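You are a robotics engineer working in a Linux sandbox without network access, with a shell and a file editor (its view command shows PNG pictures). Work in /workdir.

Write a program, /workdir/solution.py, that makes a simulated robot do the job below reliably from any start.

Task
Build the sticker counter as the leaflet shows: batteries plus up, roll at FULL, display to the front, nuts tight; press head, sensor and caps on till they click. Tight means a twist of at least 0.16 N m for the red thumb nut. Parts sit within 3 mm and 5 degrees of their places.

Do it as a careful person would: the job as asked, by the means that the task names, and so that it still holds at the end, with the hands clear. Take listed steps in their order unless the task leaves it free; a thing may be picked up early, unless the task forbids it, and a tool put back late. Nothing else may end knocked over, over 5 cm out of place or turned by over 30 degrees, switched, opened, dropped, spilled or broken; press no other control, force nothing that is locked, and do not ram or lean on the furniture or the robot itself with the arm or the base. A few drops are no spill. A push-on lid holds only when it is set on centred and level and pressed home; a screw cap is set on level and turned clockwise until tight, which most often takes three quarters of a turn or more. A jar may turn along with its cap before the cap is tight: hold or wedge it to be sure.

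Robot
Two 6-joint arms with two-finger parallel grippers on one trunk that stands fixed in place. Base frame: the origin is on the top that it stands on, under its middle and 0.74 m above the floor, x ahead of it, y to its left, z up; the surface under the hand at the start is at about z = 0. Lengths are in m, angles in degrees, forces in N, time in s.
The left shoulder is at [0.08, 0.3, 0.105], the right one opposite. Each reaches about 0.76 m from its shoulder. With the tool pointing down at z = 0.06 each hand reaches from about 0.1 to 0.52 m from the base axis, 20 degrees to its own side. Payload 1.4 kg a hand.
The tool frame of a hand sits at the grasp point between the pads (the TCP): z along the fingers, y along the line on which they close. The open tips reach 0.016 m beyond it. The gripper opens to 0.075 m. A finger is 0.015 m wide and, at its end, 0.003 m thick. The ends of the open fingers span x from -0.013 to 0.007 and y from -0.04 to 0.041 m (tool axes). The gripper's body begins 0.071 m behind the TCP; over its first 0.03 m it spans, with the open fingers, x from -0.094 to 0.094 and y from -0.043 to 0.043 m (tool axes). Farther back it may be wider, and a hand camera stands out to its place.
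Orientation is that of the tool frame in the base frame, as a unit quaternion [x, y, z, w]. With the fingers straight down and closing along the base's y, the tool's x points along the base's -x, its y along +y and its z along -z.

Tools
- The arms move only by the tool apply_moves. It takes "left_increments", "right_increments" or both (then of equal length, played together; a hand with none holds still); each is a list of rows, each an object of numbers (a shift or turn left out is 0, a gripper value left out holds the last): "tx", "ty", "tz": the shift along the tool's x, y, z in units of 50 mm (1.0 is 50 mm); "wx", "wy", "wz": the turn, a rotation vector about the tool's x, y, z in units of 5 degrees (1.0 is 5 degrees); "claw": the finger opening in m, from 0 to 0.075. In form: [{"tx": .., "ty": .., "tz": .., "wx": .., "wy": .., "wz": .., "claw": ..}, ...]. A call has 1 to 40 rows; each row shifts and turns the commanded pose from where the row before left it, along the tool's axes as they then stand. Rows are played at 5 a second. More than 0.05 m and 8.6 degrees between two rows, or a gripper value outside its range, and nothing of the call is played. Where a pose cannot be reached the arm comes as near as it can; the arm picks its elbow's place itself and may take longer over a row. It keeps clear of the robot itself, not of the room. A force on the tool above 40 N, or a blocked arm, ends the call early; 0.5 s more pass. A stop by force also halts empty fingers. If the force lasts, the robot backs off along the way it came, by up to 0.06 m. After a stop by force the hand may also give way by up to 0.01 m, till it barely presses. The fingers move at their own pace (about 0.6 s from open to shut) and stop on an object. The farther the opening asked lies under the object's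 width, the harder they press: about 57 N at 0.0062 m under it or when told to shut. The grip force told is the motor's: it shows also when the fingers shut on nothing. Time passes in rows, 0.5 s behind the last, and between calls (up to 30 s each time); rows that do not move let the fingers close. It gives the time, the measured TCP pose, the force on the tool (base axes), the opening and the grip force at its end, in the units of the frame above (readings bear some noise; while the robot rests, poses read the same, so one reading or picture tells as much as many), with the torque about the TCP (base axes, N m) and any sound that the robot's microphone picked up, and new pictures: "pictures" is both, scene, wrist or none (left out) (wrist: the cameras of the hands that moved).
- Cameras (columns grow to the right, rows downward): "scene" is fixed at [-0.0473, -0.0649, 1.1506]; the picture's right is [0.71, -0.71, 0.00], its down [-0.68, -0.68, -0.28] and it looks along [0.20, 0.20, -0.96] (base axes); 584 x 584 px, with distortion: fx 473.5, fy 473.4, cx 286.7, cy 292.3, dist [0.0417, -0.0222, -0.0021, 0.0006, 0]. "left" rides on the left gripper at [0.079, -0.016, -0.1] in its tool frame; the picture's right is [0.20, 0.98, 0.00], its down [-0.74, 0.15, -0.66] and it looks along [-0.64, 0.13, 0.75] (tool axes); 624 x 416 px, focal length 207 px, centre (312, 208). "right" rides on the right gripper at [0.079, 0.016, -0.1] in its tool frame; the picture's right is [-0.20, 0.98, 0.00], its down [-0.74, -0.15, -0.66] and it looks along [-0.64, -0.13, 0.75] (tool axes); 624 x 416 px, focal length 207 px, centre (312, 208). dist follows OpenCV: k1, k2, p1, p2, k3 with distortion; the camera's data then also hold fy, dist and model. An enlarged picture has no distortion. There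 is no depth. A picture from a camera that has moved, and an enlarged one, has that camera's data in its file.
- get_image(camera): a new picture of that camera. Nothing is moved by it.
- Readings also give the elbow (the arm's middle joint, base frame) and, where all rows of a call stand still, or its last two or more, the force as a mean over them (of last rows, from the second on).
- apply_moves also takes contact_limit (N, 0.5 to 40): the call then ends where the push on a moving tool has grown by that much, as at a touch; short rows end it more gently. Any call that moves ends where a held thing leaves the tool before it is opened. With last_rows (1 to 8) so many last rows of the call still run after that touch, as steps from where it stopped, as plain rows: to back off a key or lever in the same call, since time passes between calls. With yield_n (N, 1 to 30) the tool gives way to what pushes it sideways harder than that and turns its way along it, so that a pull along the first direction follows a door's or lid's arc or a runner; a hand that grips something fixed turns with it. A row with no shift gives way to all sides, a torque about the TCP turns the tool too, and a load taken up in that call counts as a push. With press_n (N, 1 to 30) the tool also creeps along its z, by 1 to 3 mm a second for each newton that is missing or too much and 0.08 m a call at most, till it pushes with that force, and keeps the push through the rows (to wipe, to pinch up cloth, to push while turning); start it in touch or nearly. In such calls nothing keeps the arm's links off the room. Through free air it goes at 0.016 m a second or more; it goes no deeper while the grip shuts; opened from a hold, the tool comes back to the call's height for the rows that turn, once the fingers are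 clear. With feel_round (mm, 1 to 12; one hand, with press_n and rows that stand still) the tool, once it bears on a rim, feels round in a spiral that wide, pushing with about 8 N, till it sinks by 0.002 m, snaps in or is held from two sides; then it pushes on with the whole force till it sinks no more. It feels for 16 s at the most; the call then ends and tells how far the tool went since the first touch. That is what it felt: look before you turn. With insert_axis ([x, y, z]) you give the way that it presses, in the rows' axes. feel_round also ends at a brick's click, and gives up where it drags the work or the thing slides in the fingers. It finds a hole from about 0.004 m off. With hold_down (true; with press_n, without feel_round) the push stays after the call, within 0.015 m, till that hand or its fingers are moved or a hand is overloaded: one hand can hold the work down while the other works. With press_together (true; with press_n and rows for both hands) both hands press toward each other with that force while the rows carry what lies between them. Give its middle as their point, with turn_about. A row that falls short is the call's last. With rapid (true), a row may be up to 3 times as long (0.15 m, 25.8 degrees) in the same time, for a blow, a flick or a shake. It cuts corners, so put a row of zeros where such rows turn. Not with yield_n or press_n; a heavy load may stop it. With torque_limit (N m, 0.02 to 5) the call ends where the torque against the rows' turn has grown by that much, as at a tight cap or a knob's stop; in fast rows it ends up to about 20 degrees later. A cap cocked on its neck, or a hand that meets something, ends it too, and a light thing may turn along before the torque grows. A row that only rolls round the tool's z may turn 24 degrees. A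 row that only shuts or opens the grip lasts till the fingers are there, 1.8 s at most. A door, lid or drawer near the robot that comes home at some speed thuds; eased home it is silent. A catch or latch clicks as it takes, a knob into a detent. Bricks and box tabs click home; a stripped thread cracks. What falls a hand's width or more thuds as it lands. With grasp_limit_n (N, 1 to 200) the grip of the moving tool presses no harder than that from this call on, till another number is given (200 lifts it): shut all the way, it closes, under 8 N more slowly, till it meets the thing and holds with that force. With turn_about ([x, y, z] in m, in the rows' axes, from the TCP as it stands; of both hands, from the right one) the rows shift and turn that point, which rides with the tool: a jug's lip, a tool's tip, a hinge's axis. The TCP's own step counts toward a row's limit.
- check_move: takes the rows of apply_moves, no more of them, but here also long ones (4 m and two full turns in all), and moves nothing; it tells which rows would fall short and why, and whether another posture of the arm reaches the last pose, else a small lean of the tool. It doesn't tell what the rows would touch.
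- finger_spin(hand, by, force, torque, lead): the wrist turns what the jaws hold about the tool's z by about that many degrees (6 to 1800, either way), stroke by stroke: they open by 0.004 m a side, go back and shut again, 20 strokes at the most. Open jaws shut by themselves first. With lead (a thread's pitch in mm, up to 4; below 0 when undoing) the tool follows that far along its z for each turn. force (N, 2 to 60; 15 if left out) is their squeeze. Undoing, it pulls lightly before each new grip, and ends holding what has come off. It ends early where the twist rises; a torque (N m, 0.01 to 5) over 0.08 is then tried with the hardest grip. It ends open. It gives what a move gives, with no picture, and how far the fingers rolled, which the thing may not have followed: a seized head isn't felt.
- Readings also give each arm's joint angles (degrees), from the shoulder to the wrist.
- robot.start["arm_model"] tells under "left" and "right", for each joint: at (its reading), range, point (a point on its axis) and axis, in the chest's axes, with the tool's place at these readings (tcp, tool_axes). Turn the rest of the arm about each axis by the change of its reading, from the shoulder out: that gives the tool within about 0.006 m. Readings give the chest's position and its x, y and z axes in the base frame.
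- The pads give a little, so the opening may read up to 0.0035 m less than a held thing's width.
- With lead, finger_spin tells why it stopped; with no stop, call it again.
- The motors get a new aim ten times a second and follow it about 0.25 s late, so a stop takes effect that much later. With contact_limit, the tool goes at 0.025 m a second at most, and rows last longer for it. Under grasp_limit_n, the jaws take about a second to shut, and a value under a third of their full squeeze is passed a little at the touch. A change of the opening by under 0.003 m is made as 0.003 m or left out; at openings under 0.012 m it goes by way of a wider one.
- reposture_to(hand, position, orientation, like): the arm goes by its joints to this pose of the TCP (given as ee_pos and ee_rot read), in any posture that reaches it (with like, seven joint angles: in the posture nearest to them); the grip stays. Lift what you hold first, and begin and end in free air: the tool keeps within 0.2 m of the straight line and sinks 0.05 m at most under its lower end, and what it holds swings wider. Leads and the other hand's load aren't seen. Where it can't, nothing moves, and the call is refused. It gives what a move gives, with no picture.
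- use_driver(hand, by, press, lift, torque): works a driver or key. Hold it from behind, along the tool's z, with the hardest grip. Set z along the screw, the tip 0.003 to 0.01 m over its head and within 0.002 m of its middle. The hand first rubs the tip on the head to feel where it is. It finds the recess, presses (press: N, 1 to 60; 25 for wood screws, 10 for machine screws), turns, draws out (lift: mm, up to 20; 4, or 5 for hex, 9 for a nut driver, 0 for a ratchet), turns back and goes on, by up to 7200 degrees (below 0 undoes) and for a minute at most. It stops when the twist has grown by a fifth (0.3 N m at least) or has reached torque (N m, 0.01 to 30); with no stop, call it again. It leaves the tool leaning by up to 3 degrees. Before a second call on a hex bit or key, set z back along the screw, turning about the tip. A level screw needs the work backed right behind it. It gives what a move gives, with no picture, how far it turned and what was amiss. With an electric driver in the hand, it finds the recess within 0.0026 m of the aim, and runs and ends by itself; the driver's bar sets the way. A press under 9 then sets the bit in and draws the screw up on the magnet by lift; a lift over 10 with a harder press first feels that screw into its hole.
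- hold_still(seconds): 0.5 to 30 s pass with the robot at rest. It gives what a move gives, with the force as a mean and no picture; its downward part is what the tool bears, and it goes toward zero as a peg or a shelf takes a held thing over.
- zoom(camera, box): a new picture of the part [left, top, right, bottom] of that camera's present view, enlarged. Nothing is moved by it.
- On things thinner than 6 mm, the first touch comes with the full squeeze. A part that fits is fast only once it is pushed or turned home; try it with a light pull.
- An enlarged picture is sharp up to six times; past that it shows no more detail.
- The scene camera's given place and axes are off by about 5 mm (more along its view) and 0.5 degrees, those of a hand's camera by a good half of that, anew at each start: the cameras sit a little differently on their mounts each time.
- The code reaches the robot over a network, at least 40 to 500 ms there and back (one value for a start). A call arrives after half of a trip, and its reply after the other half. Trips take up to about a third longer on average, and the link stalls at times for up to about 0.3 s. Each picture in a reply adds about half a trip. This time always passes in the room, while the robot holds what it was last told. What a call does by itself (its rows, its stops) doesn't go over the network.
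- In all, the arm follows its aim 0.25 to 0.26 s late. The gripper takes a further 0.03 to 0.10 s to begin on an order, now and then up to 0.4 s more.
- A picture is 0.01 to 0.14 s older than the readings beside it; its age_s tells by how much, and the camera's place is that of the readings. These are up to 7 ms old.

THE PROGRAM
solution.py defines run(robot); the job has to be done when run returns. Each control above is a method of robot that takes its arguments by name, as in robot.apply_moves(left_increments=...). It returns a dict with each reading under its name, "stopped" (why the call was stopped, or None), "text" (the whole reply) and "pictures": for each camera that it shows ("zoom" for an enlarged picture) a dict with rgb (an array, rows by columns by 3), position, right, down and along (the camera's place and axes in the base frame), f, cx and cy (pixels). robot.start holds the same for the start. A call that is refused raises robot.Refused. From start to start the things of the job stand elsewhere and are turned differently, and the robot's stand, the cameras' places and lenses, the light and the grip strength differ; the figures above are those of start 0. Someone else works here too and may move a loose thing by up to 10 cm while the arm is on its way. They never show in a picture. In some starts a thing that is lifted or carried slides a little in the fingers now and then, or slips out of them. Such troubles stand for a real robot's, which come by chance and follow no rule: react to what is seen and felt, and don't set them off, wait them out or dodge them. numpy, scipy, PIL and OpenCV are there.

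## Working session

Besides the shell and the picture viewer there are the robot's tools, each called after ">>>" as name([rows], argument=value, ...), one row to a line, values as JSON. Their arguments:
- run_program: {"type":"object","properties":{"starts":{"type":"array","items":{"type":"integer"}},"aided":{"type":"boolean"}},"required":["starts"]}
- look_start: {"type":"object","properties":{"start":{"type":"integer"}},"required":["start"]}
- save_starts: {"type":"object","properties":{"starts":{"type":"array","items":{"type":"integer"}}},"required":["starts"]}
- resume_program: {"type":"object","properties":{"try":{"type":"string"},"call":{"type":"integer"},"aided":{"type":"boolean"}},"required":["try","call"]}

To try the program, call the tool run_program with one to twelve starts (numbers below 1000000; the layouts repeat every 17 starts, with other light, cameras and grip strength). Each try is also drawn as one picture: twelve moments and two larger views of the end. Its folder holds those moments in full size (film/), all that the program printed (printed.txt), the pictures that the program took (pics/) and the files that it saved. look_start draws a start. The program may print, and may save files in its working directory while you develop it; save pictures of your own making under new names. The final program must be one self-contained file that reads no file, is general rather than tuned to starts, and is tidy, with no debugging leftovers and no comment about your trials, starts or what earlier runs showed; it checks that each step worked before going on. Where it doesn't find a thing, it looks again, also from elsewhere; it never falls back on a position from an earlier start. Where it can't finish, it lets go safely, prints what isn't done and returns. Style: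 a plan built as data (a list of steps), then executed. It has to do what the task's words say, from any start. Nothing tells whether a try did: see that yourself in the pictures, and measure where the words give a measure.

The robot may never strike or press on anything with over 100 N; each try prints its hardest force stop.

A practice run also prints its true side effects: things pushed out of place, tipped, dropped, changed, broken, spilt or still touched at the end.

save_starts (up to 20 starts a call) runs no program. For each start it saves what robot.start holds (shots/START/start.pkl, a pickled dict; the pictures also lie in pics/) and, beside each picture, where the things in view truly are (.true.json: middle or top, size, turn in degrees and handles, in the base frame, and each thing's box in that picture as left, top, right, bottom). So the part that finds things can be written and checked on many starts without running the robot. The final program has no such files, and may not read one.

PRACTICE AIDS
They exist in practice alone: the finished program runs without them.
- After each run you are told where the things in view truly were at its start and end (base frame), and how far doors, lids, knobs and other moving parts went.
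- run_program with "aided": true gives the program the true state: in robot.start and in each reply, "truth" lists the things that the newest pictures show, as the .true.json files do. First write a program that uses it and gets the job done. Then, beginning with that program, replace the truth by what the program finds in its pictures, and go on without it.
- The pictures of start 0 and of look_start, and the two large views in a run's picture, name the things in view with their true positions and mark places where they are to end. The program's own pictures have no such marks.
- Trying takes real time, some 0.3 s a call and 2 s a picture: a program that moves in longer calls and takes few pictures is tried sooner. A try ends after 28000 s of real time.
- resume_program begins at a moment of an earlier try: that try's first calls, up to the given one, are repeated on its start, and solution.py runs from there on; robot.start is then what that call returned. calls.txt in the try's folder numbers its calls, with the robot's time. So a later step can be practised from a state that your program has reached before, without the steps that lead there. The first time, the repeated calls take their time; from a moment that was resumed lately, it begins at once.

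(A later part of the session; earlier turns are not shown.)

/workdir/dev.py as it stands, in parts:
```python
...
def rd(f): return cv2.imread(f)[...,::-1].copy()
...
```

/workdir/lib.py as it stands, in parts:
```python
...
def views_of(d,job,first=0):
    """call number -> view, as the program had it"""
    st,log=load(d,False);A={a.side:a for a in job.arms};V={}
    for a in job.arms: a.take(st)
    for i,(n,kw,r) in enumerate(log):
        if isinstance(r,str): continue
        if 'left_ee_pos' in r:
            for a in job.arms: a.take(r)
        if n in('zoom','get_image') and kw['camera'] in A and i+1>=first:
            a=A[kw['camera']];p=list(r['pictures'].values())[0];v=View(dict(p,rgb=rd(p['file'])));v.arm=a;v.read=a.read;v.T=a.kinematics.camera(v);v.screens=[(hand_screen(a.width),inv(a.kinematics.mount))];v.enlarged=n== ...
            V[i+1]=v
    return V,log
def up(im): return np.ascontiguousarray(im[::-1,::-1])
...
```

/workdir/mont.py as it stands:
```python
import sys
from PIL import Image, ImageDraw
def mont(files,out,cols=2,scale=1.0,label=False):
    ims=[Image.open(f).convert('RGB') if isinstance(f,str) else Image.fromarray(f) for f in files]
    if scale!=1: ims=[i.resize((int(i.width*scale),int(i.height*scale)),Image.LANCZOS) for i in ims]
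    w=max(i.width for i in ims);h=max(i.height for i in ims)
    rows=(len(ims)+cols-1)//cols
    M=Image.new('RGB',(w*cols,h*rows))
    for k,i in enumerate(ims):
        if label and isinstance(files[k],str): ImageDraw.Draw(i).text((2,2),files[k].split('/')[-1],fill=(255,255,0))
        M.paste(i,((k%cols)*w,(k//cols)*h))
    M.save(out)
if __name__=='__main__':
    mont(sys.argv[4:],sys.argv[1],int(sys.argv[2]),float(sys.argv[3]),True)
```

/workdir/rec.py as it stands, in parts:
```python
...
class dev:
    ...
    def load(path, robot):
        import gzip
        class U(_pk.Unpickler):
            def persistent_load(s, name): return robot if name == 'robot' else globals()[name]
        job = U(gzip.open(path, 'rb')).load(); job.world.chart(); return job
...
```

>>> run_program(starts=[0,1,2,3,4,5,6,7,8,9,10,11], aided=true)

```text
start 0: the program ran to its end; ended at 1110 s after 423 calls; force stops 0; side effects: none; picture: runs/024_start0/film.png
truly, at the start (base frame, m): sticker counter base middle [0.335, 0.12, 0.05], turned -90.0 degrees; brass thrust bush middle [0.496, 0.342, 0.006], turned 122.0 degrees; orange reel platter middle [0.211, 0.354, 0.018], turned 152.0 degrees; clear top flange middle [0.143, -0.033, 0.008], turned -82.0 degrees; brass thrust bush middle [0.125, 0.504, 0.006], turned -61.0 degrees; orange reel platter middle [0.162, 0.14, 0.018], turned 57.0 degrees; clear top flange middle [0.422, -0.355, 0.008], turned 110.0 degrees; full sticker roll middle [0.414, 0.369, 0.017], turned 142.0 degrees; empty card core middle [0.313, 0.314, 0.017], turned -179.0 degrees; white guide roller middle [0.49, -0.158, 0.018], turned 141.0 degrees; white guide roller middle [0.398, -0.116, 0.018], turned 159.0 degrees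; white guide roller middle [0.474, 0.012, 0.018], turned -135.0 degrees; green battery middle [0.334, -0.259, 0.025], turned -14.0 degrees; green battery middle [0.497, -0.091, 0.025], turned 116.0 degrees; red thumb nut middle [0.449, 0.221, 0.007], turned -154.0 degrees; red thumb nut middle [0.46, 0.141, 0.007], turned 175.0 degrees
truly, at the end (base frame, m): sticker counter base middle [0.335, 0.12, 0.05], turned -90.0 degrees; brass thrust bush middle [0.496, 0.342, 0.006], turned 122.0 degrees; orange reel platter middle [0.211, 0.354, 0.018], turned 152.0 degrees; clear top flange middle [0.143, -0.033, 0.008], turned -82.0 degrees; brass thrust bush middle [0.125, 0.504, 0.006], turned -61.0 degrees; orange reel platter middle [0.162, 0.14, 0.018], turned 57.0 degrees; clear top flange middle [0.422, -0.355, 0.008], turned 110.0 degrees; full sticker roll middle [0.414, 0.369, 0.017], turned 142.0 degrees; empty card core middle [0.313, 0.314, 0.017], turned -179.0 degrees; white guide roller middle [0.49, -0.158, 0.018], turned 141.0 degrees; white guide roller middle [0.281, 0.062, 0.052], turned -82.0 degrees; white guide roller middle [0.281, 0.182, 0.052], turned 72.0 degrees; green battery middle [0.334, -0.259, 0.025], turned -14.0 degrees; green battery middle [0.497, -0.091, 0.025], turned 116.0 degrees; red thumb nut middle [0.357, 0.205, 0.1], turned -75.0 degrees; red thumb nut middle [0.46, 0.141, 0.007], turned 175.0 degrees
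roller 1: DROPPED 58
cap 1: DROPPED 125
cap 1: the fingers missed the cap 168
roller 2: DROPPED 225
cap 2: DROPPED 299
cap 2: the cap slipped out of the fingers 323
nut 1: DROPPED 386
ALL OK 423

start 1: the program did not end by itself; ended at 3115 s after 577 calls; force stops 0; side effects: none; picture: runs/024_start1/film.png
truly, at the start (base frame, m): sticker counter base middle [0.344, 0.127, 0.05], turned -89.0 degrees; orange reel platter middle [0.302, 0.469, 0.018], turned 22.0 degrees; clear top flange middle [0.191, -0.028, 0.008], turned -24.0 degrees; brass thrust bush middle [0.089, 0.576, 0.006], turned 150.0 degrees; orange reel platter middle [0.292, 0.34, 0.018], turned 166.0 degrees; clear top flange middle [0.387, -0.101, 0.008], turned 169.0 degrees; full sticker roll middle [0.435, 0.487, 0.017], turned -32.0 degrees; empty card core middle [0.147, 0.418, 0.017], turned -91.0 degrees; white guide roller middle [0.218, 0.128, 0.018], turned 70.0 degrees; white guide roller middle [0.467, -0.097, 0.018], turned -28.0 degrees; white guide roller middle [0.148, -0.128, 0.018], turned -87.0 degrees; green battery middle [0.615, -0.138, 0.025], turned 146.0 degrees; green battery middle [0.111, -0.118, 0.025], turned 136.0 degrees; red thumb nut middle [0.465, 0.107, 0.007], turned -46.0 degrees; red thumb nut middle [0.46, 0.209, 0.007], turned -167.0 degrees; black pin cap middle [0.396, -0.305, 0.006], turned -28.0 degrees
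truly, at the end (base frame, m): sticker counter base middle [0.344, 0.126, 0.05], turned -89.0 degrees; brass thrust bush middle [0.155, 0.331, 0.006], turned -50.0 degrees; orange reel platter middle [0.302, 0.469, 0.018], turned 22.0 degrees; clear top flange middle [0.191, -0.028, 0.008], turned -24.0 degrees; brass thrust bush middle [0.089, 0.576, 0.006], turned 150.0 degrees; orange reel platter middle [0.303, 0.34, 0.018], turned 164.0 degrees; clear top flange middle [0.387, -0.101, 0.008], turned 169.0 degrees; full sticker roll middle [0.435, 0.487, 0.017], turned -32.0 degrees; white guide roller middle [0.218, 0.128, 0.018], turned 70.0 degrees; white guide roller middle [0.467, -0.097, 0.018], turned -28.0 degrees; white guide roller middle [0.148, -0.128, 0.018], turned -87.0 degrees; green battery middle [0.615, -0.138, 0.025], turned 146.0 degrees; green battery middle [0.111, -0.118, 0.025], turned 136.0 degrees; red thumb nut middle [0.465, 0.107, 0.007], turned -46.0 degrees; red thumb nut middle [0.46, 0.209, 0.007], turned -167.0 degrees; black pin cap middle [0.396, -0.305, 0.006], turned -28.0 degrees
head: DROPPED 54
head: the head is not where it was 116
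head: the fingers missed the head 184
head: the fingers missed the head 216
head: the fingers met something on their way to the head 238
head: the fingers missed the head 305
head: the fingers missed the head 376
head: no head was found 477

start 2: the simulator could not run this start; take another

start 3: the program ran to its end; ended at 2368 s after 676 calls; force stops 0; side effects: none; picture: runs/024_start3/film.png
truly, at the start (base frame, m): sticker counter base middle [0.335, 0.12, 0.05], turned -90.0 degrees; brass thrust bush middle [0.157, 0.252, 0.006], turned -165.0 degrees; orange reel platter middle [0.277, 0.502, 0.018], turned 143.0 degrees; clear top flange middle [0.192, -0.297, 0.008], turned 90.0 degrees; brass thrust bush middle [0.18, 0.439, 0.006], turned 34.0 degrees; orange reel platter middle [0.461, 0.341, 0.018], turned 179.0 degrees; clear top flange middle [0.47, -0.085, 0.008], turned -102.0 degrees; full sticker roll middle [0.4, 0.432, 0.017], turned 180.0 degrees; empty card core middle [0.338, 0.364, 0.017], turned -18.0 degrees; white guide roller middle [0.333, -0.114, 0.018], turned 69.0 degrees; white guide roller middle [0.129, -0.001, 0.018], turned -159.0 degrees; white guide roller middle [0.371, -0.285, 0.018], turned -37.0 degrees; green battery middle [0.376, -0.109, 0.025], turned 146.0 degrees; green battery middle [0.583, -0.138, 0.025], turned -105.0 degrees; red thumb nut middle [0.495, 0.23, 0.007], turned 171.0 degrees; red thumb nut middle [0.486, 0.097, 0.007], turned -100.0 degrees
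truly, at the end (base frame, m): sticker counter base middle [0.33, 0.117, 0.05], turned -87.0 degrees; brass thrust bush middle [0.157, 0.252, 0.006], turned -165.0 degrees; orange reel platter middle [0.277, 0.502, 0.018], turned 143.0 degrees; clear top flange middle [0.192, -0.297, 0.008], turned 90.0 degrees; orange reel platter middle [0.461, 0.341, 0.018], turned 179.0 degrees; clear top flange middle [0.47, -0.085, 0.008], turned -102.0 degrees; full sticker roll middle [0.4, 0.432, 0.017], turned 180.0 degrees; empty card core middle [0.338, 0.364, 0.017], turned -18.0 degrees; white guide roller middle [0.375, 0.08, 0.028], turned 90.0 degrees; white guide roller middle [0.155, 0.1, 0.008], turned 119.0 degrees; white guide roller middle [0.371, -0.285, 0.018], turned -37.0 degrees; green battery middle [0.376, -0.109, 0.025], turned 146.0 degrees; green battery middle [0.583, -0.138, 0.025], turned -105.0 degrees; red thumb nut middle [0.348, 0.203, 0.1], turned -115.0 degrees; red thumb nut middle [0.486, 0.097, 0.007], turned -100.0 degrees; black pin cap middle [0.536, -0.163, 0.006], turned 64.0 degrees
roller 1: DROPPED 55
roller 1: the roller is not where it was 78
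roller 1: the roller is not where it was 156
roller 1: the roller slipped out of the fingers 250
cap 1: DROPPED 296
roller 2: DROPPED 346
roller 2: no hand can bring the roller to its place 372
roller 2: no hand can bring the roller to its place 386
roller 2: no hand can bring the roller to its place 444
roller 2: no hand can bring the roller to its place 458
roller 2: no hand can bring the roller to its place 471
roller 2: no hand can bring the roller to its place 484
roller 2: no hand can bring the roller to its place 497
roller 2: the roller has swung in the fingers 526
roller 2: the roller is not where it was 533
cap 2: DROPPED 544
nut 1: DROPPED 633
FAILED 676

start 4: the program ran to its end; ended at 1697 s after 631 calls; force stops 0; side effects: none; picture: runs/024_start4/film.png
truly, at the start (base frame, m): sticker counter base middle [0.337, 0.01, 0.05], turned -93.0 degrees; brass thrust bush middle [0.288, 0.282, 0.006], turned 93.0 degrees; orange reel platter middle [0.178, 0.376, 0.018], turned -117.0 degrees; clear top flange middle [0.162, -0.041, 0.008], turned 7.0 degrees; orange reel platter middle [0.376, 0.248, 0.018], turned -173.0 degrees; clear top flange middle [0.393, -0.196, 0.008], turned -178.0 degrees; full sticker roll middle [0.521, 0.331, 0.017], turned 0.0 degrees; empty card core middle [0.394, 0.393, 0.017], turned 25.0 degrees; white guide roller middle [0.295, -0.345, 0.018], turned 112.0 degrees; white guide roller middle [0.428, -0.41, 0.018], turned -129.0 degrees; white guide roller middle [0.194, -0.119, 0.018], turned 176.0 degrees; green battery middle [0.233, -0.443, 0.025], turned -86.0 degrees; green battery middle [0.317, -0.202, 0.025], turned 165.0 degrees; red thumb nut middle [0.473, 0.187, 0.007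], turned -113.0 degrees; red thumb nut middle [0.479, 0.1, 0.007], turned 91.0 degrees; black pin cap middle [0.528, -0.276, 0.006], turned -77.0 degrees
truly, at the end (base frame, m): sticker counter base middle [0.341, -0.052, 0.051], turned -81.0 degrees; brass thrust bush middle [0.288, 0.282, 0.006], turned 93.0 degrees; orange reel platter middle [0.178, 0.376, 0.018], turned -117.0 degrees; clear top flange middle [0.162, -0.041, 0.008], turned 7.0 degrees; brass thrust bush middle [0.197, 0.238, 0.006], turned -25.0 degrees; orange reel platter middle [0.376, 0.248, 0.018], turned -173.0 degrees; clear top flange middle [0.395, -0.215, 0.008], turned 177.0 degrees; full sticker roll middle [0.521, 0.331, 0.017], turned 0.0 degrees; empty card core middle [0.394, 0.393, 0.017], turned 25.0 degrees; white guide roller middle [0.296, -0.117, 0.053], turned -89.0 degrees; white guide roller middle [0.428, -0.41, 0.018], turned -129.0 degrees; white guide roller middle [0.279, 0.002, 0.052], turned 30.0 degrees; green battery middle [0.233, -0.443, 0.025], turned -86.0 degrees; green battery middle [0.327, -0.221, 0.025], turned 152.0 degrees; red thumb nut middle [0.35, 0.036, 0.1], turned -88.0 degrees; red thumb nut middle [0.479, 0.1, 0.007], turned 91.0 degrees
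roller 1: DROPPED 54
cap 1: DROPPED 133
cap 1: no hand can bring the cap to its place 150
cap 1: the fingers met something on their way to the cap 168
roller 2: DROPPED 231
cap 2: DROPPED 296
cap 2: the fingers missed the cap 326
cap 2: the cap is not where it was 351
cap 2: the cap is not where it was 370
cap 2: no hand can bring the cap to its place 431
cap 2: the base is not where it was 456
cap 2: the cap slipped out of the fingers 478
nut 1: DROPPED 543
ALL OK 631

start 5: the program ran to its end; ended at 2317 s after 585 calls; force stops 0; side effects: none; picture: runs/024_start5/film.png
truly, at the start (base frame, m): sticker counter base middle [0.33, 0.036, 0.05], turned -88.0 degrees; brass thrust bush middle [0.453, 0.236, 0.006], turned -40.0 degrees; orange reel platter middle [0.097, 0.125, 0.018], turned 105.0 degrees; clear top flange middle [0.137, -0.049, 0.008], turned -74.0 degrees; brass thrust bush middle [0.275, 0.264, 0.006], turned 11.0 degrees; orange reel platter middle [0.415, 0.452, 0.018], turned 101.0 degrees; clear top flange middle [0.348, -0.169, 0.008], turned 180.0 degrees; full sticker roll middle [0.352, 0.312, 0.017], turned 146.0 degrees; empty card core middle [0.233, 0.368, 0.017], turned -173.0 degrees; white guide roller middle [0.549, -0.354, 0.018], turned 23.0 degrees; white guide roller middle [0.309, -0.345, 0.018], turned -177.0 degrees; white guide roller middle [0.418, -0.157, 0.018], turned -28.0 degrees; green battery middle [0.448, -0.052, 0.025], turned -148.0 degrees; green battery middle [0.492, -0.001, 0.025], turned -20.0 degrees; red thumb nut middle [0.46, 0.136, 0.007], turned 176.0 degrees; red thumb nut middle [0.466, 0.066, 0.007], turned -164.0 degrees
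truly, at the end (base frame, m): sticker counter base middle [0.33, 0.036, 0.05], turned -88.0 degrees; brass thrust bush middle [0.453, 0.236, 0.006], turned -40.0 degrees; orange reel platter middle [0.097, 0.125, 0.018], turned 105.0 degrees; clear top flange middle [0.137, -0.049, 0.008], turned -74.0 degrees; brass thrust bush middle [0.275, 0.264, 0.006], turned 11.0 degrees; orange reel platter middle [0.415, 0.452, 0.018], turned 101.0 degrees; clear top flange middle [0.348, -0.169, 0.008], turned 180.0 degrees; full sticker roll middle [0.352, 0.312, 0.017], turned 146.0 degrees; empty card core middle [0.233, 0.368, 0.017], turned -173.0 degrees; white guide roller middle [0.278, -0.024, 0.052], turned -52.0 degrees; white guide roller middle [0.274, 0.096, 0.052], turned 154.0 degrees; white guide roller middle [0.314, 0.076, 0.028], turned 71.0 degrees; green battery middle [0.448, -0.052, 0.025], turned -148.0 degrees; green battery middle [0.492, -0.001, 0.025], turned -20.0 degrees; red thumb nut middle [0.35, 0.121, 0.1], turned 135.0 degrees; red thumb nut middle [0.463, 0.057, 0.007], turned 177.0 degrees
roller 1: DROPPED 48
cap 1: DROPPED 186
cap 1: no hand can bring the cap to its place 205
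cap 1: no hand can bring the cap to its place 224
cap 1: no hand can bring the cap to its place 244
roller 2: DROPPED 302
cap 2: DROPPED 424
cap 2: the cap slipped out of the fingers 496
nut 1: DROPPED 542
ALL OK 585

start 6: the program ran to its end; ended at 1937 s after 593 calls; force stops 0; side effects: none; picture: runs/024_start6/film.png
truly, at the start (base frame, m): sticker counter base middle [0.337, 0.123, 0.05], turned -90.0 degrees; brass thrust bush middle [0.487, 0.301, 0.006], turned 46.0 degrees; orange reel platter middle [0.23, 0.366, 0.018], turned 61.0 degrees; clear top flange middle [0.181, -0.319, 0.008], turned -107.0 degrees; brass thrust bush middle [0.094, 0.446, 0.006], turned 62.0 degrees; orange reel platter middle [0.392, 0.378, 0.018], turned -161.0 degrees; clear top flange middle [0.402, -0.105, 0.008], turned -123.0 degrees; full sticker roll middle [0.311, 0.514, 0.017], turned -102.0 degrees; empty card core middle [0.216, 0.162, 0.017], turned -93.0 degrees; white guide roller middle [0.241, -0.125, 0.018], turned -146.0 degrees; white guide roller middle [0.388, -0.238, 0.018], turned -8.0 degrees; green battery middle [0.189, -0.148, 0.025], turned -64.0 degrees; green battery middle [0.491, 0.107, 0.025], turned 119.0 degrees; red thumb nut middle [0.447, 0.229, 0.007], turned -106.0 degrees; red thumb nut middle [0.457, 0.167, 0.007], turned -25.0 degrees; black pin cap middle [0.307, -0.379, 0.006], turned 22.0 degrees
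truly, at the end (base frame, m): sticker counter base middle [0.337, 0.123, 0.05], turned -90.0 degrees; brass thrust bush middle [0.487, 0.301, 0.006], turned 46.0 degrees; orange reel platter middle [0.23, 0.366, 0.018], turned 61.0 degrees; clear top flange middle [0.181, -0.319, 0.008], turned -107.0 degrees; brass thrust bush middle [0.094, 0.446, 0.006], turned 62.0 degrees; orange reel platter middle [0.392, 0.378, 0.018], turned -161.0 degrees; clear top flange middle [0.402, -0.105, 0.008], turned -123.0 degrees; full sticker roll middle [0.311, 0.514, 0.017], turned -102.0 degrees; empty card core middle [0.192, 0.195, 0.017], turned -94.0 degrees; white guide roller middle [0.172, 0.093, 0.018], turned -46.0 degrees; white guide roller middle [0.241, -0.125, 0.018], turned -146.0 degrees; white guide roller middle [0.388, -0.238, 0.018], turned -8.0 degrees; green battery middle [0.212, 0.312, 0.007], turned 102.0 degrees; red thumb nut middle [0.447, 0.229, 0.007], turned -106.0 degrees; red thumb nut middle [0.457, 0.167, 0.007], turned -25.0 degrees; black pin cap middle [0.307, -0.379, 0.006], turned 22.0 degrees
battery 1: DROPPED 54
battery 2: DROPPED 144
battery 2: no hand can bring the battery to its place 159
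battery 2: no hand can bring the battery to its place 174
battery 2: no hand can bring the battery to its place 187
battery 2: no hand can bring the battery to its place 200
battery 2: no hand can bring the battery to its place 213
battery 2: no hand can bring the battery to its place 226
battery 2: no hand can bring the battery to its place 239
battery 2: no hand can bring the battery to its place 252
battery 2: no hand can bring the battery to its place 265
sensor: DROPPED 276
head: DROPPED 369
cap 1: DROPPED 453
cap 1: no hand can bring the cap to its place 535
cap 1: no hand can bring the cap to its place 551
FAILED 593

start 7: the program ran to its end; ended at 5458 s after 1012 calls; force stops 1, the hardest at 40 N; side effects: none; picture: runs/024_start7/film.png
truly, at the start (base frame, m): sticker counter base middle [0.229, -0.029, 0.05], turned 2.0 degrees; orange reel platter middle [0.125, 0.133, 0.018], turned 130.0 degrees; clear top flange middle [0.287, -0.205, 0.008], turned 175.0 degrees; brass thrust bush middle [0.284, 0.158, 0.006], turned -95.0 degrees; orange reel platter middle [0.422, 0.294, 0.018], turned -14.0 degrees; clear top flange middle [0.398, -0.191, 0.008], turned -176.0 degrees; full sticker roll middle [0.313, 0.355, 0.017], turned -64.0 degrees; empty card core middle [0.432, 0.041, 0.017], turned -127.0 degrees; white guide roller middle [0.192, -0.263, 0.018], turned 71.0 degrees; white guide roller middle [0.47, -0.08, 0.018], turned 15.0 degrees; green battery middle [0.122, -0.136, 0.025], turned 99.0 degrees; green battery middle [0.496, -0.21, 0.025], turned -16.0 degrees; red thumb nut middle [0.416, 0.178, 0.007], turned 151.0 degrees; red thumb nut middle [0.469, 0.157, 0.007], turned 126.0 degrees; black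 pin cap middle [0.211, -0.201, 0.006], turned 139.0 degrees; black pin cap middle [0.209, -0.158, 0.006], turned 170.0 degrees
truly, at the end (base frame, m): sticker counter base middle [0.229, -0.029, 0.05], turned 2.0 degrees; orange reel platter middle [0.139, 0.072, 0.03], turned 128.0 degrees; clear top flange middle [0.287, -0.205, 0.008], turned 175.0 degrees; orange reel platter middle [0.143, -0.01, 0.05], turned -85.0 degrees; clear top flange middle [0.398, -0.191, 0.008], turned -176.0 degrees; empty card core middle [0.432, 0.041, 0.017], turned -127.0 degrees; white guide roller middle [0.179, -0.397, 0.018], turned 43.0 degrees; white guide roller middle [0.192, -0.263, 0.018], turned 71.0 degrees; white guide roller middle [0.47, -0.08, 0.018], turned 15.0 degrees; green battery middle [0.122, -0.136, 0.025], turned 99.0 degrees; green battery middle [0.496, -0.21, 0.025], turned -16.0 degrees; red thumb nut middle [0.469, 0.157, 0.007], turned 126.0 degrees; black pin cap middle [0.211, -0.201, 0.006], turned 139.0 degrees; black pin cap middle [0.209, -0.158, 0.006], turned 170.0 degrees; black pin cap middle [0.411, -0.453, 0.006], turned -117.0 degrees; yellow fork sensor middle [0.393, 0.116, 0.027], turned -40.0 degrees
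bush 1: DROPPED 55
platter 1: DROPPED 112
full roll: DROPPED 239
full roll: no roll was found 334
full roll: no roll was found 423
full roll: the right arm was stopped on its way 493
full roll: the roll is not where it was 577
full roll: the roll is not where it was 664
full roll: no roll was found 744
full roll: no roll was found 830
full roll: no roll was found 916
full roll: the roll is not where it was 1005
FAILED 1012

start 8: the program ran to its end; ended at 936 s after 347 calls; force stops 0; side effects: none; picture: runs/024_start8/film.png
truly, at the start (base frame, m): sticker counter base middle [0.353, -0.249, 0.05], turned -89.0 degrees; brass thrust bush middle [0.313, 0.007, 0.006], turned 137.0 degrees; orange reel platter middle [0.372, 0.19, 0.018], turned 16.0 degrees; clear top flange middle [0.177, -0.3, 0.008], turned -59.0 degrees; brass thrust bush middle [0.167, -0.194, 0.006], turned -91.0 degrees; orange reel platter middle [0.212, 0.091, 0.018], turned 12.0 degrees; clear top flange middle [0.387, -0.487, 0.008], turned -172.0 degrees; full sticker roll middle [0.501, 0.056, 0.017], turned 128.0 degrees; empty card core middle [0.249, -0.047, 0.017], turned -55.0 degrees; white guide roller middle [0.549, -0.594, 0.018], turned 48.0 degrees; white guide roller middle [0.09, -0.636, 0.018], turned -82.0 degrees; white guide roller middle [0.511, -0.293, 0.018], turned -138.0 degrees; green battery middle [0.451, -0.673, 0.025], turned -113.0 degrees; green battery middle [0.278, -0.462, 0.025], turned 60.0 degrees; red thumb nut middle [0.469, -0.158, 0.007], turned 171.0 degrees; red thumb nut middle [0.481, -0.227, 0.007], turned 13.0 degrees
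truly, at the end (base frame, m): sticker counter base middle [0.353, -0.249, 0.05], turned -89.0 degrees; orange reel platter middle [0.28, 0.033, 0.018], turned -18.0 degrees; clear top flange middle [0.373, -0.163, 0.078], turned -88.0 degrees; brass thrust bush middle [0.377, -0.334, 0.026], turned -135.0 degrees; orange reel platter middle [0.373, -0.164, 0.05], turned -47.0 degrees; clear top flange middle [0.387, -0.487, 0.008], turned -172.0 degrees; full sticker roll middle [0.373, -0.164, 0.053], turned 41.0 degrees; empty card core middle [0.377, -0.334, 0.049], turned 166.0 degrees; white guide roller middle [0.549, -0.594, 0.018], turned 48.0 degrees; white guide roller middle [0.09, -0.636, 0.018], turned -82.0 degrees; white guide roller middle [0.511, -0.293, 0.018], turned -138.0 degrees; green battery middle [0.451, -0.673, 0.025], turned -113.0 degrees; green battery middle [0.278, -0.462, 0.025], turned 60.0 degrees; red thumb nut middle [0.469, -0.158, 0.007], turned 171.0 degrees; red thumb nut middle [0.481, -0.227, 0.007], turned 13.0 degrees; black pin cap middle [0.21, -0.407, 0.006], turned 136.0 degrees
bush 1: DROPPED 54
platter 1: DROPPED 104
full roll: DROPPED 153
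flange 1: DROPPED 205
bush 2: DROPPED 253
empty core: DROPPED 295
ALL OK 347

start 9: the program ran to its end; ended at 2289 s after 660 calls; force stops 0; side effects: none; picture: runs/024_start9/film.png
truly, at the start (base frame, m): sticker counter base middle [0.343, -0.181, 0.05], turned -89.0 degrees; brass thrust bush middle [0.25, 0.006, 0.006], turned -1.0 degrees; orange reel platter middle [0.113, 0.151, 0.018], turned -56.0 degrees; clear top flange middle [0.221, -0.586, 0.008], turned -11.0 degrees; brass thrust bush middle [0.149, 0.024, 0.006], turned -167.0 degrees; orange reel platter middle [0.366, 0.104, 0.018], turned 23.0 degrees; clear top flange middle [0.399, -0.401, 0.008], turned -170.0 degrees; full sticker roll middle [0.529, 0.144, 0.017], turned 11.0 degrees; empty card core middle [0.364, 0.002, 0.017], turned 77.0 degrees; white guide roller middle [0.392, -0.559, 0.018], turned 35.0 degrees; white guide roller middle [0.453, -0.309, 0.018], turned 120.0 degrees; white guide roller middle [0.468, -0.248, 0.018], turned 30.0 degrees; green battery middle [0.161, -0.334, 0.025], turned 21.0 degrees; red thumb nut middle [0.455, -0.042, 0.007], turned 158.0 degrees; red thumb nut middle [0.458, -0.194, 0.007], turned -152.0 degrees; black pin cap middle [0.526, -0.47, 0.006], turned -2.0 degrees
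truly, at the end (base frame, m): sticker counter base middle [0.343, -0.181, 0.05], turned -89.0 degrees; brass thrust bush middle [0.25, 0.006, 0.006], turned -1.0 degrees; orange reel platter middle [0.113, 0.151, 0.018], turned -56.0 degrees; clear top flange middle [0.221, -0.586, 0.008], turned -11.0 degrees; brass thrust bush middle [0.149, 0.024, 0.006], turned -167.0 degrees; orange reel platter middle [0.366, 0.104, 0.018], turned 23.0 degrees; clear top flange middle [0.399, -0.401, 0.008], turned -170.0 degrees; full sticker roll middle [0.529, 0.144, 0.017], turned 11.0 degrees; empty card core middle [0.364, 0.002, 0.017], turned 77.0 degrees; white guide roller middle [0.392, -0.559, 0.018], turned 35.0 degrees; white guide roller middle [0.453, -0.309, 0.018], turned 120.0 degrees; white guide roller middle [0.468, -0.248, 0.018], turned 30.0 degrees; green battery middle [0.384, -0.169, 0.045], turned -163.0 degrees; green battery middle [0.436, -0.219, 0.007], turned -3.0 degrees; red thumb nut middle [0.455, -0.042, 0.007], turned 158.0 degrees; red thumb nut middle [0.463, -0.192, 0.007], turned -150.0 degrees
battery 1: DROPPED 57
battery 2: the battery is not where it was 100
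battery 2: DROPPED 157
battery 2: no hand can bring the battery to its place 177
battery 2: no hand can bring the battery to its place 190
battery 2: no hand can bring the battery to its place 203
battery 2: no hand can bring the battery to its place 216
battery 2: no hand can bring the battery to its place 229
battery 2: no hand can bring the battery to its place 242
battery 2: no hand can bring the battery to its place 255
battery 2: no hand can bring the battery to its place 268
sensor: DROPPED 280
head: DROPPED 352
head: no hand can bring the head to its place 369
head: no hand can bring the head to its place 385
head: no hand can bring the head to its place 408
head: no hand can bring the head to its place 427
head: no hand can bring the head to its place 450
head: no hand can bring the head to its place 466
head: no hand can bring the head to its place 482
head: no hand can bring the head to its place 501
head: no hand can bring the head to its place 517
cap 1: DROPPED 534
cap 1: no hand can bring the cap to its place 548
cap 1: no hand can bring the cap to its place 561
cap 1: no hand can bring the cap to its place 574
cap 1: no hand can bring the cap to its place 587
cap 1: no hand can bring the cap to its place 600
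cap 1: no hand can bring the cap to its place 613
cap 1: no hand can bring the cap to its place 626
cap 1: no hand can bring the cap to its place 639
cap 1: no hand can bring the cap to its place 652
FAILED 660

start 10: the program ran to its end; ended at 6021 s after 1255 calls; force stops 0; side effects: none; picture: runs/024_start10/film.png
truly, at the start (base frame, m): sticker counter base middle [0.335, -0.18, 0.05], turned -90.0 degrees; brass thrust bush middle [0.146, 0.102, 0.006], turned 151.0 degrees; orange reel platter middle [0.298, 0.028, 0.018], turned -172.0 degrees; clear top flange middle [0.149, -0.128, 0.008], turned 142.0 degrees; brass thrust bush middle [0.208, -0.033, 0.006], turned 173.0 degrees; orange reel platter middle [0.465, 0.096, 0.018], turned -127.0 degrees; clear top flange middle [0.446, -0.662, 0.008], turned -166.0 degrees; full sticker roll middle [0.328, 0.264, 0.017], turned 48.0 degrees; empty card core middle [0.117, -0.025, 0.017], turned -82.0 degrees; white guide roller middle [0.353, -0.594, 0.018], turned -19.0 degrees; white guide roller middle [0.376, -0.363, 0.018], turned -73.0 degrees; white guide roller middle [0.075, -0.462, 0.018], turned 127.0 degrees; green battery middle [0.447, -0.159, 0.025], turned -61.0 degrees; green battery middle [0.395, -0.493, 0.025], turned -41.0 degrees; red thumb nut middle [0.477, -0.039, 0.007], turned 154.0 degrees; red thumb nut middle [0.481, -0.095, 0.007], turned 96.0 degrees
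truly, at the end (base frame, m): sticker counter base middle [0.335, -0.18, 0.05], turned -90.0 degrees; orange reel platter middle [0.357, -0.095, 0.05], turned 173.0 degrees; clear top flange middle [0.232, -0.086, 0.019], turned 126.0 degrees; brass thrust bush middle [0.357, -0.265, 0.026], turned 1.0 degrees; orange reel platter middle [0.427, 0.017, 0.02], turned 30.0 degrees; clear top flange middle [0.357, -0.095, 0.078], turned -61.0 degrees; full sticker roll middle [0.358, -0.095, 0.053], turned 14.0 degrees; empty card core middle [0.352, -0.264, 0.049], turned 27.0 degrees; white guide roller middle [0.353, -0.594, 0.018], turned -19.0 degrees; white guide roller middle [0.376, -0.363, 0.018], turned -73.0 degrees; white guide roller middle [0.075, -0.462, 0.018], turned 127.0 degrees; green battery middle [0.447, -0.159, 0.025], turned -61.0 degrees; green battery middle [0.395, -0.493, 0.025], turned -41.0 degrees; red thumb nut middle [0.477, -0.039, 0.007], turned 154.0 degrees; red thumb nut middle [0.481, -0.095, 0.007], turned 96.0 degrees; black pin cap middle [0.265, -0.361, 0.006], turned 117.0 degrees
bush 1: DROPPED 86
platter 1: DROPPED 138
full roll: DROPPED 254
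flange 1: DROPPED 307
bush 2: the fingers met something on their way to the bush 435
bush 2: DROPPED 460
empty core: DROPPED 512
empty core: the core is not seen in its place 544
empty core: no core was found 639
empty core: no core was found 726
empty core: no core was found 814
empty core: no core was found 898
empty core: no core was found 981
empty core: no core was found 1067
empty core: no core was found 1157
empty core: no core was found 1247
FAILED 1255

start 11: the program ran to its end; ended at 4957 s after 1120 calls; force stops 0; side effects: none; picture: runs/024_start11/film.png
truly, at the start (base frame, m): sticker counter base middle [0.349, -0.181, 0.05], turned -92.0 degrees; brass thrust bush middle [0.111, 0.066, 0.006], turned -168.0 degrees; orange reel platter middle [0.229, 0.33, 0.018], turned -179.0 degrees; clear top flange middle [0.283, -0.392, 0.008], turned 165.0 degrees; brass thrust bush middle [0.254, 0.015, 0.006], turned 57.0 degrees; orange reel platter middle [0.417, 0.088, 0.018], turned -161.0 degrees; clear top flange middle [0.404, -0.395, 0.008], turned -178.0 degrees; full sticker roll middle [0.301, 0.156, 0.017], turned 24.0 degrees; empty card core middle [0.167, -0.035, 0.017], turned 109.0 degrees; white guide roller middle [0.387, -0.684, 0.018], turned 53.0 degrees; white guide roller middle [0.299, -0.601, 0.018], turned 103.0 degrees; white guide roller middle [0.473, -0.324, 0.018], turned 39.0 degrees; green battery middle [0.485, -0.521, 0.025], turned 18.0 degrees; green battery middle [0.16, -0.544, 0.025], turned 30.0 degrees; red thumb nut middle [0.483, -0.05, 0.007], turned 43.0 degrees; red thumb nut middle [0.473, -0.122, 0.007], turned -158.0 degrees
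truly, at the end (base frame, m): sticker counter base middle [0.349, -0.181, 0.05], turned -92.0 degrees; brass thrust bush middle [0.305, 0.023, 0.006], turned -3.0 degrees; orange reel platter middle [0.232, 0.033, 0.018], turned 108.0 degrees; clear top flange middle [0.374, -0.097, 0.076], turned -138.0 degrees; orange reel platter middle [0.374, -0.097, 0.05], turned -164.0 degrees; clear top flange middle [0.429, -0.345, 0.02], turned 179.0 degrees; full sticker roll middle [0.373, -0.011, 0.029], turned 87.0 degrees; empty card core middle [0.167, -0.035, 0.017], turned 109.0 degrees; white guide roller middle [0.387, -0.684, 0.018], turned 53.0 degrees; white guide roller middle [0.299, -0.601, 0.018], turned 103.0 degrees; white guide roller middle [0.477, -0.323, 0.018], turned 40.0 degrees; green battery middle [0.485, -0.521, 0.025], turned 18.0 degrees; green battery middle [0.16, -0.544, 0.025], turned 30.0 degrees; red thumb nut middle [0.483, -0.05, 0.007], turned 43.0 degrees; red thumb nut middle [0.473, -0.122, 0.007], turned -158.0 degrees; black pin cap middle [0.183, -0.419, 0.006], turned 102.0 degrees
bush 1: DROPPED 60
bush 1: no hand can bring the bush to its place 149
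bush 1: the right arm was stopped on its way 230
platter 1: DROPPED 356
full roll: DROPPED 408
full roll: no hand can bring the roll to its place 423
full roll: no hand can bring the roll to its place 439
full roll: no hand can bring the roll to its place 455
full roll: no hand can bring the roll to its place 471
full roll: no hand can bring the roll to its place 487
full roll: no hand can bring the roll to its place 503
full roll: no hand can bring the roll to its place 519
full roll: no hand can bring the roll to its place 535
full roll: no hand can bring the roll to its place 551
flange 1: DROPPED 563
bush 2: no bush was found 671
bush 2: no bush was found 753
bush 2: no hand can bring the bush to its place 833
bush 2: no hand can bring the bush to its place 894
bush 2: no hand can bring the bush to its place 963
bush 2: no hand can bring the bush to its place 983
bush 2: no hand can bring the bush to its place 999
bush 2: no hand can bring the bush to its place 1012
bush 2: no hand can bring the bush to its place 1025
bush 2: no bush was found 1111
FAILED 1120
```

```bash
cd /workdir; ls -la --time-style=full-iso runs/024_start1 | tail -22 | cut -c24-; tail -5 runs/024_start1/calls.txt | cut -c1-200; tail -5 runs/024_start1/printed.txt; for s in 0 3 4 5 6 7 8 9 10 11; do ls -la --time-style=full-iso runs/024_start$s/notes.txt | cut -c30-; grep state runs/024_start$s/notes.txt | tail -1; done; ps aux | grep python | head; free -m
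```

```text
nt   55687 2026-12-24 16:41:08.533664260 +0000 s0474_040.jpg
nt   59976 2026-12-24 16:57:03.044136280 +0000 s0492_041.jpg
nt   53467 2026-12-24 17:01:16.245041759 +0000 s0496_042.jpg
nt   51192 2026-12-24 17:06:21.693600666 +0000 s0499_043.jpg
nt   44712 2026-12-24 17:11:40.151815920 +0000 s0537_044.jpg
nt   46150 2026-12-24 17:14:42.539692722 +0000 s0541_045.jpg
nt   72546 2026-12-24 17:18:20.828841047 +0000 s0544_046.jpg
nt   49166 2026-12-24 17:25:13.099391377 +0000 s0547_047.jpg
nt   70944 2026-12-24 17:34:31.724132583 +0000 s0553_048.jpg
nt   61574 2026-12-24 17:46:08.706241925 +0000 s0559_049.jpg
nt   67872 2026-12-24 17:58:14.280461702 +0000 s0565_050.jpg
nt   63239 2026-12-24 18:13:33.666366203 +0000 s0574_051.jpg
nt  117705 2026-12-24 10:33:19.102403214 +0000 solution.py
nt 1962790 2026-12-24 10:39:56.471125262 +0000 state00.pkl
nt 1963196 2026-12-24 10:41:42.791120487 +0000 state31.pkl
nt 1965425 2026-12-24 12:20:46.138853578 +0000 state32.pkl
nt 1966468 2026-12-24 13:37:11.842647639 +0000 state33.pkl
nt 1819809 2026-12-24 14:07:44.474565338 +0000 state34.pkl
nt 1689101 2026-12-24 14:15:53.214543389 +0000 state35.pkl
nt 1969167 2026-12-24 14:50:39.354449703 +0000 state36.pkl
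nt 1960364 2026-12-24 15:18:11.630375501 +0000 state37.pkl
nt 1965222 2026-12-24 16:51:55.230122951 +0000 state38.pkl
573 3080.8 s get_image
574 3081.3 s zoom
575 3113.9 s apply_moves
576 3114.3 s get_image
577 3114.8 s zoom
head: the fingers missed the head 216
head: the fingers met something on their way to the head 238
head: the fingers missed the head 305
head: the fingers missed the head 376
head: no head was found 477
1 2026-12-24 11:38:58.073462267 +0000 runs/024_start0/notes.txt
[423] state 20 cpu 585 mem 290
3 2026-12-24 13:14:13.397250370 +0000 runs/024_start3/notes.txt
[676] state 20 cpu 1708 mem 378
1 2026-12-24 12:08:27.903445588 +0000 runs/024_start4/notes.txt
[631] state 20 cpu 878 mem 313
9 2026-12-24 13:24:31.007302971 +0000 runs/024_start5/notes.txt
[585] state 20 cpu 1877 mem 469
4 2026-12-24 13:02:12.834741903 +0000 runs/024_start6/notes.txt
[593] state 20 cpu 1587 mem 352
9 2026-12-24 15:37:48.229485301 +0000 runs/024_start7/notes.txt
[1012] state 20 cpu 4564 mem 528
6 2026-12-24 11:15:44.184278953 +0000 runs/024_start8/notes.txt
[347] state 20 cpu 362 mem 287
8 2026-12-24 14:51:25.539809976 +0000 runs/024_start9/notes.txt
[660] state 20 cpu 3817 mem 322
1 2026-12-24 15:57:41.513186841 +0000 runs/024_start10/notes.txt
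[1255] state 20 cpu 5216 mem 438
0 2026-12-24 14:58:35.497474554 +0000 runs/024_start11/notes.txt
[1120] state 20 cpu 3522 mem 618
agent     9585  0.0  0.0   4320  2700 ?        S    18:21   0:00 grep python
               total        used        free      shared  buff/cache   available
Mem:            3984         403        3243          13         588        3581
Swap:              0           0           0
```

```bash
cd /workdir && . f.sh; cat f.sh; for x in "6 140 176" "9 150 192" "9 350 386" "9 530 562" "11 405 440" "3 344 388"; do set -- $x; echo "== $1"; f runs/024_start$1 $2 $3 | grep -v "route\|look at\|state\|PRINT" | cut -c1-150; done
```

```text
f () 
{ 
    awk -v a=$2 -v b=$3 '{n=substr($1,2,length($1)-2)+0} n>=a&&n<=b' runs/$1/notes.txt | grep -v "found\|display" | sed "s/{'contact_limit': \(.\)}/cl\1/; s/np.float64//g; s/  */ /g; s/\[ /[/g; s/the force on the tool changed.*F/F/" | cut -c1-${W:-170}
}
== 6
== 9
== 9
== 9
== 11
== 3awk: fatal: cannot open file `runs/runs/024_start6/notes.txt' for reading: No such file or directory
awk: fatal: cannot open file `runs/runs/024_start9/notes.txt' for reading: No such file or directory
awk: fatal: cannot open file `runs/runs/024_start9/notes.txt' for reading: No such file or directory
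awk: fatal: cannot open file `runs/runs/024_start9/notes.txt' for reading: No such file or directory
awk: fatal: cannot open file `runs/runs/024_start11/notes.txt' for reading: No such file or directory
awk: fatal: cannot open file `runs/runs/024_start3/notes.txt' for reading: No such file or directory
```

```bash
cd /workdir && . f.sh; for x in "6 140 176" "9 150 192" "9 350 386" "9 530 562" "11 405 440" "3 344 388"; do set -- $x; echo "== $1"; f 024_start$1 $2 $3 | grep -v "route\|look at\|state\|PRINT" | cut -c1-150; done
```

```text
== 6
[141] settled 4 [-0.4 -0.1 0.1] bias [-0.2 -0.4 -0.6]
[142] gripped 13 F [0.5 -0.2 0.7]
[144] heard thud
[144] SETBACK DROPPED [array([335.4, 91.1, 91.3])]
[159] inspect battery [206.8 322.1 7. ] 0.40 -> 0.95 sup 0.78 [4.2 -10.4 0. ] [-1. -0.2 0. ]
[159] ends 62.2 8.1
[159] direct inf 0 15
[159] SETBACK no hand can bring the battery to its place []
[174] inspect battery [211.1 312.4 7. ] 0.48 -> 0.93 sup 0.77 [-0.2 -1.1 0. ] [-1. -0.2 0. ]
[174] ends 64.0 7.6
[174] direct inf 0 15
[174] SETBACK no hand can bring the battery to its place []
== 9
[151] hover 0 sup 0.77 [-2.1 0. 3.3] [0.3 -0.3 -0. ]
[154] settled 1 [0.1 -0. -0.8] bias [0.8 0.1 0.6]
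[155] gripped 12.7 F [-1.1 -0.1 -0.2]
[157] SETBACK DROPPED [array([392.9, -191.7, 54.5])]
[162] base sup 0.70 n 841 [-0.1 0.1 -0.4 0.5 0.4 -0.2]
[162] placed sup 0.22 n 103 col 0.00 [-1.5 0.3 3. ]
[165] base sup 0.72 n 1018 [0.3 0. -0.1 0.4 1.4 -0.2]
[165] placed sup 0.18 n 113 col 0.01 [-0. 0.2 10.3]
[177] inspect battery [442. -217.1 7. ] 0.44 -> 0.60 sup 0.72 [-0.1 -0.6 -0. ] [0.1 1. -0. ]
[177] ends 35.2 0.0
[177] direct inf 0 16
[177] SETBACK no hand can bring the battery to its place []
[190] inspect battery [441.4 -217.3 7. ] 0.43 -> 0.58 sup 0.72 [0.2 -0. 0. ] [0.1 1. -0. ]
[190] ends 35.9 0.0
[190] direct inf 0 16
[190] SETBACK no hand can bring the battery to its place []
== 9
[350] gripped 30.5 F [0.4 0.4 0.8]
[352] SETBACK DROPPED [array([367.2, -274.8, 127.7])]
[366] inspect head [476.5 -272.6 31. ] 0.34 -> 0.92 sup 0.70 [-2.9 -1.6 -3.6] [-1. -0. 0.]
[366] hollow 154 143 sight -0.2
[369] hollow 98 98 sight 0.6
[369] direct inf 0 26
[369] SETBACK no hand can bring the head to its place []
[382] inspect head [476.2 -271.9 31. ] 0.33 -> 0.92 sup 0.68 [-2.8 -2.7 -3.6] [-1. -0. -0.]
[382] hollow 148 134 sight -0.2
[385] hollow 101 104 sight 0.6
[385] direct inf 0 26
[385] SETBACK no hand can bring the head to its place []
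== 9
[531] settled 5 [-0. 0.4 0.7] bias [-1.6 1. -0.4]
[532] gripped 14 F [1.2 -0.2 0.5]
[534] heard thud
[534] SETBACK DROPPED [array([421.1, -217.3, 150.6])]
[548] inspect cap [460.3 -220.8 6. ] 0.46 -> 0.88 sup 0.75 [-0.2 1.8 0. ] [-0. -0. 1.]
[548] hollow 49 48 sight 0.9
[548] direct inf 0 26
[548] SETBACK no hand can bring the cap to its place []
[561] inspect cap [460.4 -220.7 6. ] 0.44 -> 0.88 sup 0.75 [-0.1 1.7 0. ] [-0. -0. 1.]
[561] hollow 54 53 sight 0.9
[561] direct inf 0 26
[561] SETBACK no hand can bring the cap to its place []
== 11
[405] settled 5 [1. -0.2 1.3] bias [1. -0.7 0.1]
[406] gripped 56.4 F [-0.6 -0.4 0. ]
[408] SETBACK DROPPED [array([370.8, -35.1, 163.1])]
[423] inspect roll [371.5 -9.3 29. ] 0.28 -> 0.37 sup 0.79 [-0.8 -2.1 0. ] [1. -0.1 -0. ]
[423] direct inf 0 23
[423] SETBACK no hand can bring the roll to its place []
[439] inspect roll [372.4 -8.6 29. ] 0.31 -> 0.37 sup 0.79 [-1. -2.2 0. ] [1. -0.1 0. ]
[439] direct inf 0 23
[439] SETBACK no hand can bring the roll to its place []
== 3
[344] gripped 16.3 F [0.2 -0.1 0.5]
[346] heard thud, thud
[346] SETBACK DROPPED [array([280.1, 61.6, 131.2])]
[351] base sup 0.67 n 1073 [-0. 0.3 -0.1 -1.4 0.5 2.9]
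[351] placed sup 0.14 n 171 col 0.16 [-0.3 -0.3 41.9]
[354] base sup 0.75 n 800 [-0.3 0.7 -0.1 -1.8 -0.1 2.3]
[354] placed sup 0.27 n 145 col 0.00 [-0. 0.4 7.1]
[369] inspect roller [309.8 370.4 45. ] 0.24 -> 0.21 sup 0.19 [-1.3 -14.2 0. ] [1. 0.1 -0. ]
[372] inspect roller [378.8 78.9 29. ] 0.20 -> 0.39 sup 0.80 [-1.2 0.7 -0. ] [1. -0. 0.]
[372] direct inf 0 26
[372] SETBACK no hand can bring the roller to its place []
[386] inspect roller [378.4 82.4 29. ] 0.30 -> 0.41 sup 0.79 [-0.8 -2.2 0. ] [1. -0. 0.]
[386] direct inf 0 26
[386] SETBACK no hand can bring the roller to its place []
```

```bash
cd /workdir && cat > t.py <<'E'
from lib import *
ims=[]
for s,k in ((6,158),(9,176),(9,365),(9,547),(11,422),(3,371),(5,204),(6,534),(4,149)):
    st,log=load('runs/024_start%d'%s,False)
    while not(isinstance(log[k-1][2],dict) and log[k-1][0]=='get_image'): k-=1
    im=up(rd(list(log[k-1][2]['pictures'].values())[0]['file']))[60:,60:-60].copy();cv2.putText(im,'%d:%d'%(s,k),(5,20),0,.7,(255,0,0),2);ims.append(im)
cv2.imwrite('v/a.png',np.vstack([np.hstack(ims[i:i+3]) for i in (0,3,6)])[...,::-1])
E
python3 t.py; . f.sh;for x in "5 200 246" "6 530 552" "4 145 170" ; do set -- $x; echo "== $1"; f 024_start$1 $2 $3 | grep -v "route\|look at\|state\|PRINT" | cut -c1-150; done
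```

```text
== 5
[201] inspect cap [91.4 -291.5 6. ] 0.19 -> 0.23 sup 0.26 [4.4 -16.9 1.5] [-1. 0.2 0. ]
[205] inspect cap [38.1 -58.6 6. ] 0.17 -> 0.60 sup 0.74 [0.7 19.4 -0. ] [0. 0. 1.]
[205] hollow 33 32 sight 0.7
[205] direct inf 0 27
[205] SETBACK no hand can bring the cap to its place []
[220] inspect cap [261. 187.4 7.5] 0.34 -> 0.83 sup 0.71 [-4.1 -24.3 -0. ] [0.8 -0.6 0. ]
[220] hollow 45 46 sight -0.0
[224] hollow 42 41 sight 0.7
[224] direct inf 0 27
[224] SETBACK no hand can bring the cap to its place []
[240] inspect cap [274.6 -115.2 6. ] 0.38 -> 0.54 sup 0.53 [7.6 13.6 1.5] [-1. -0.1 0. ]
[240] hollow 52 52 sight 0.0
[244] hollow 40 40 sight 0.7
[244] direct inf 0 27
[244] SETBACK no hand can bring the cap to its place []
== 6
[532] inspect cap [262.6 118.8 27.5] 0.21 -> 0.65 sup 0.81 [13. -9.3 0. ] [1. 0.1 -0. ]
[532] hollow 107 102 sight -0.0
[535] hollow 39 39 sight -0.7
[535] direct inf 0 18
[535] SETBACK no hand can bring the cap to its place []
[551] inspect cap [422.1 264.7 6. ] 0.23 -> 0.79 sup 0.56 [-16.5 -10. 0. ] [0. -0. 1.]
[551] hollow 84 84 sight 0.9
[551] direct inf 0 18
[551] SETBACK no hand can bring the cap to its place []
== 4
[147] inspect cap [515.4 -149.1 6. ] 0.40 -> 0.77 sup 0.56 [2.1 2.5 1.5] [0.7 -0.7 0. ]
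[147] hollow 31 30 sight 0.2
[150] hollow 90 92 sight -0.6
[150] direct inf 0 30
[150] SETBACK no hand can bring the cap to its place []
[164] inspect cap [287.8 -51.8 27.5] 0.39 -> 0.34 sup 0.68 [-13.5 1.9 -1.5] [-0. 0. -1.]
[164] hollow 61 64 sight -0.9
[164] direct 7.2 31 30
[164] chosen 7.2 left f0 120 10 left f0 45 10 [286. 75.2 70. ] [0. 0. 1.]
[166] hover 0 sup 0.64 [9.1 1. -4.2] [0. 0. -0.]
[168] SETBACK the fingers met something on their way to the cap []
```

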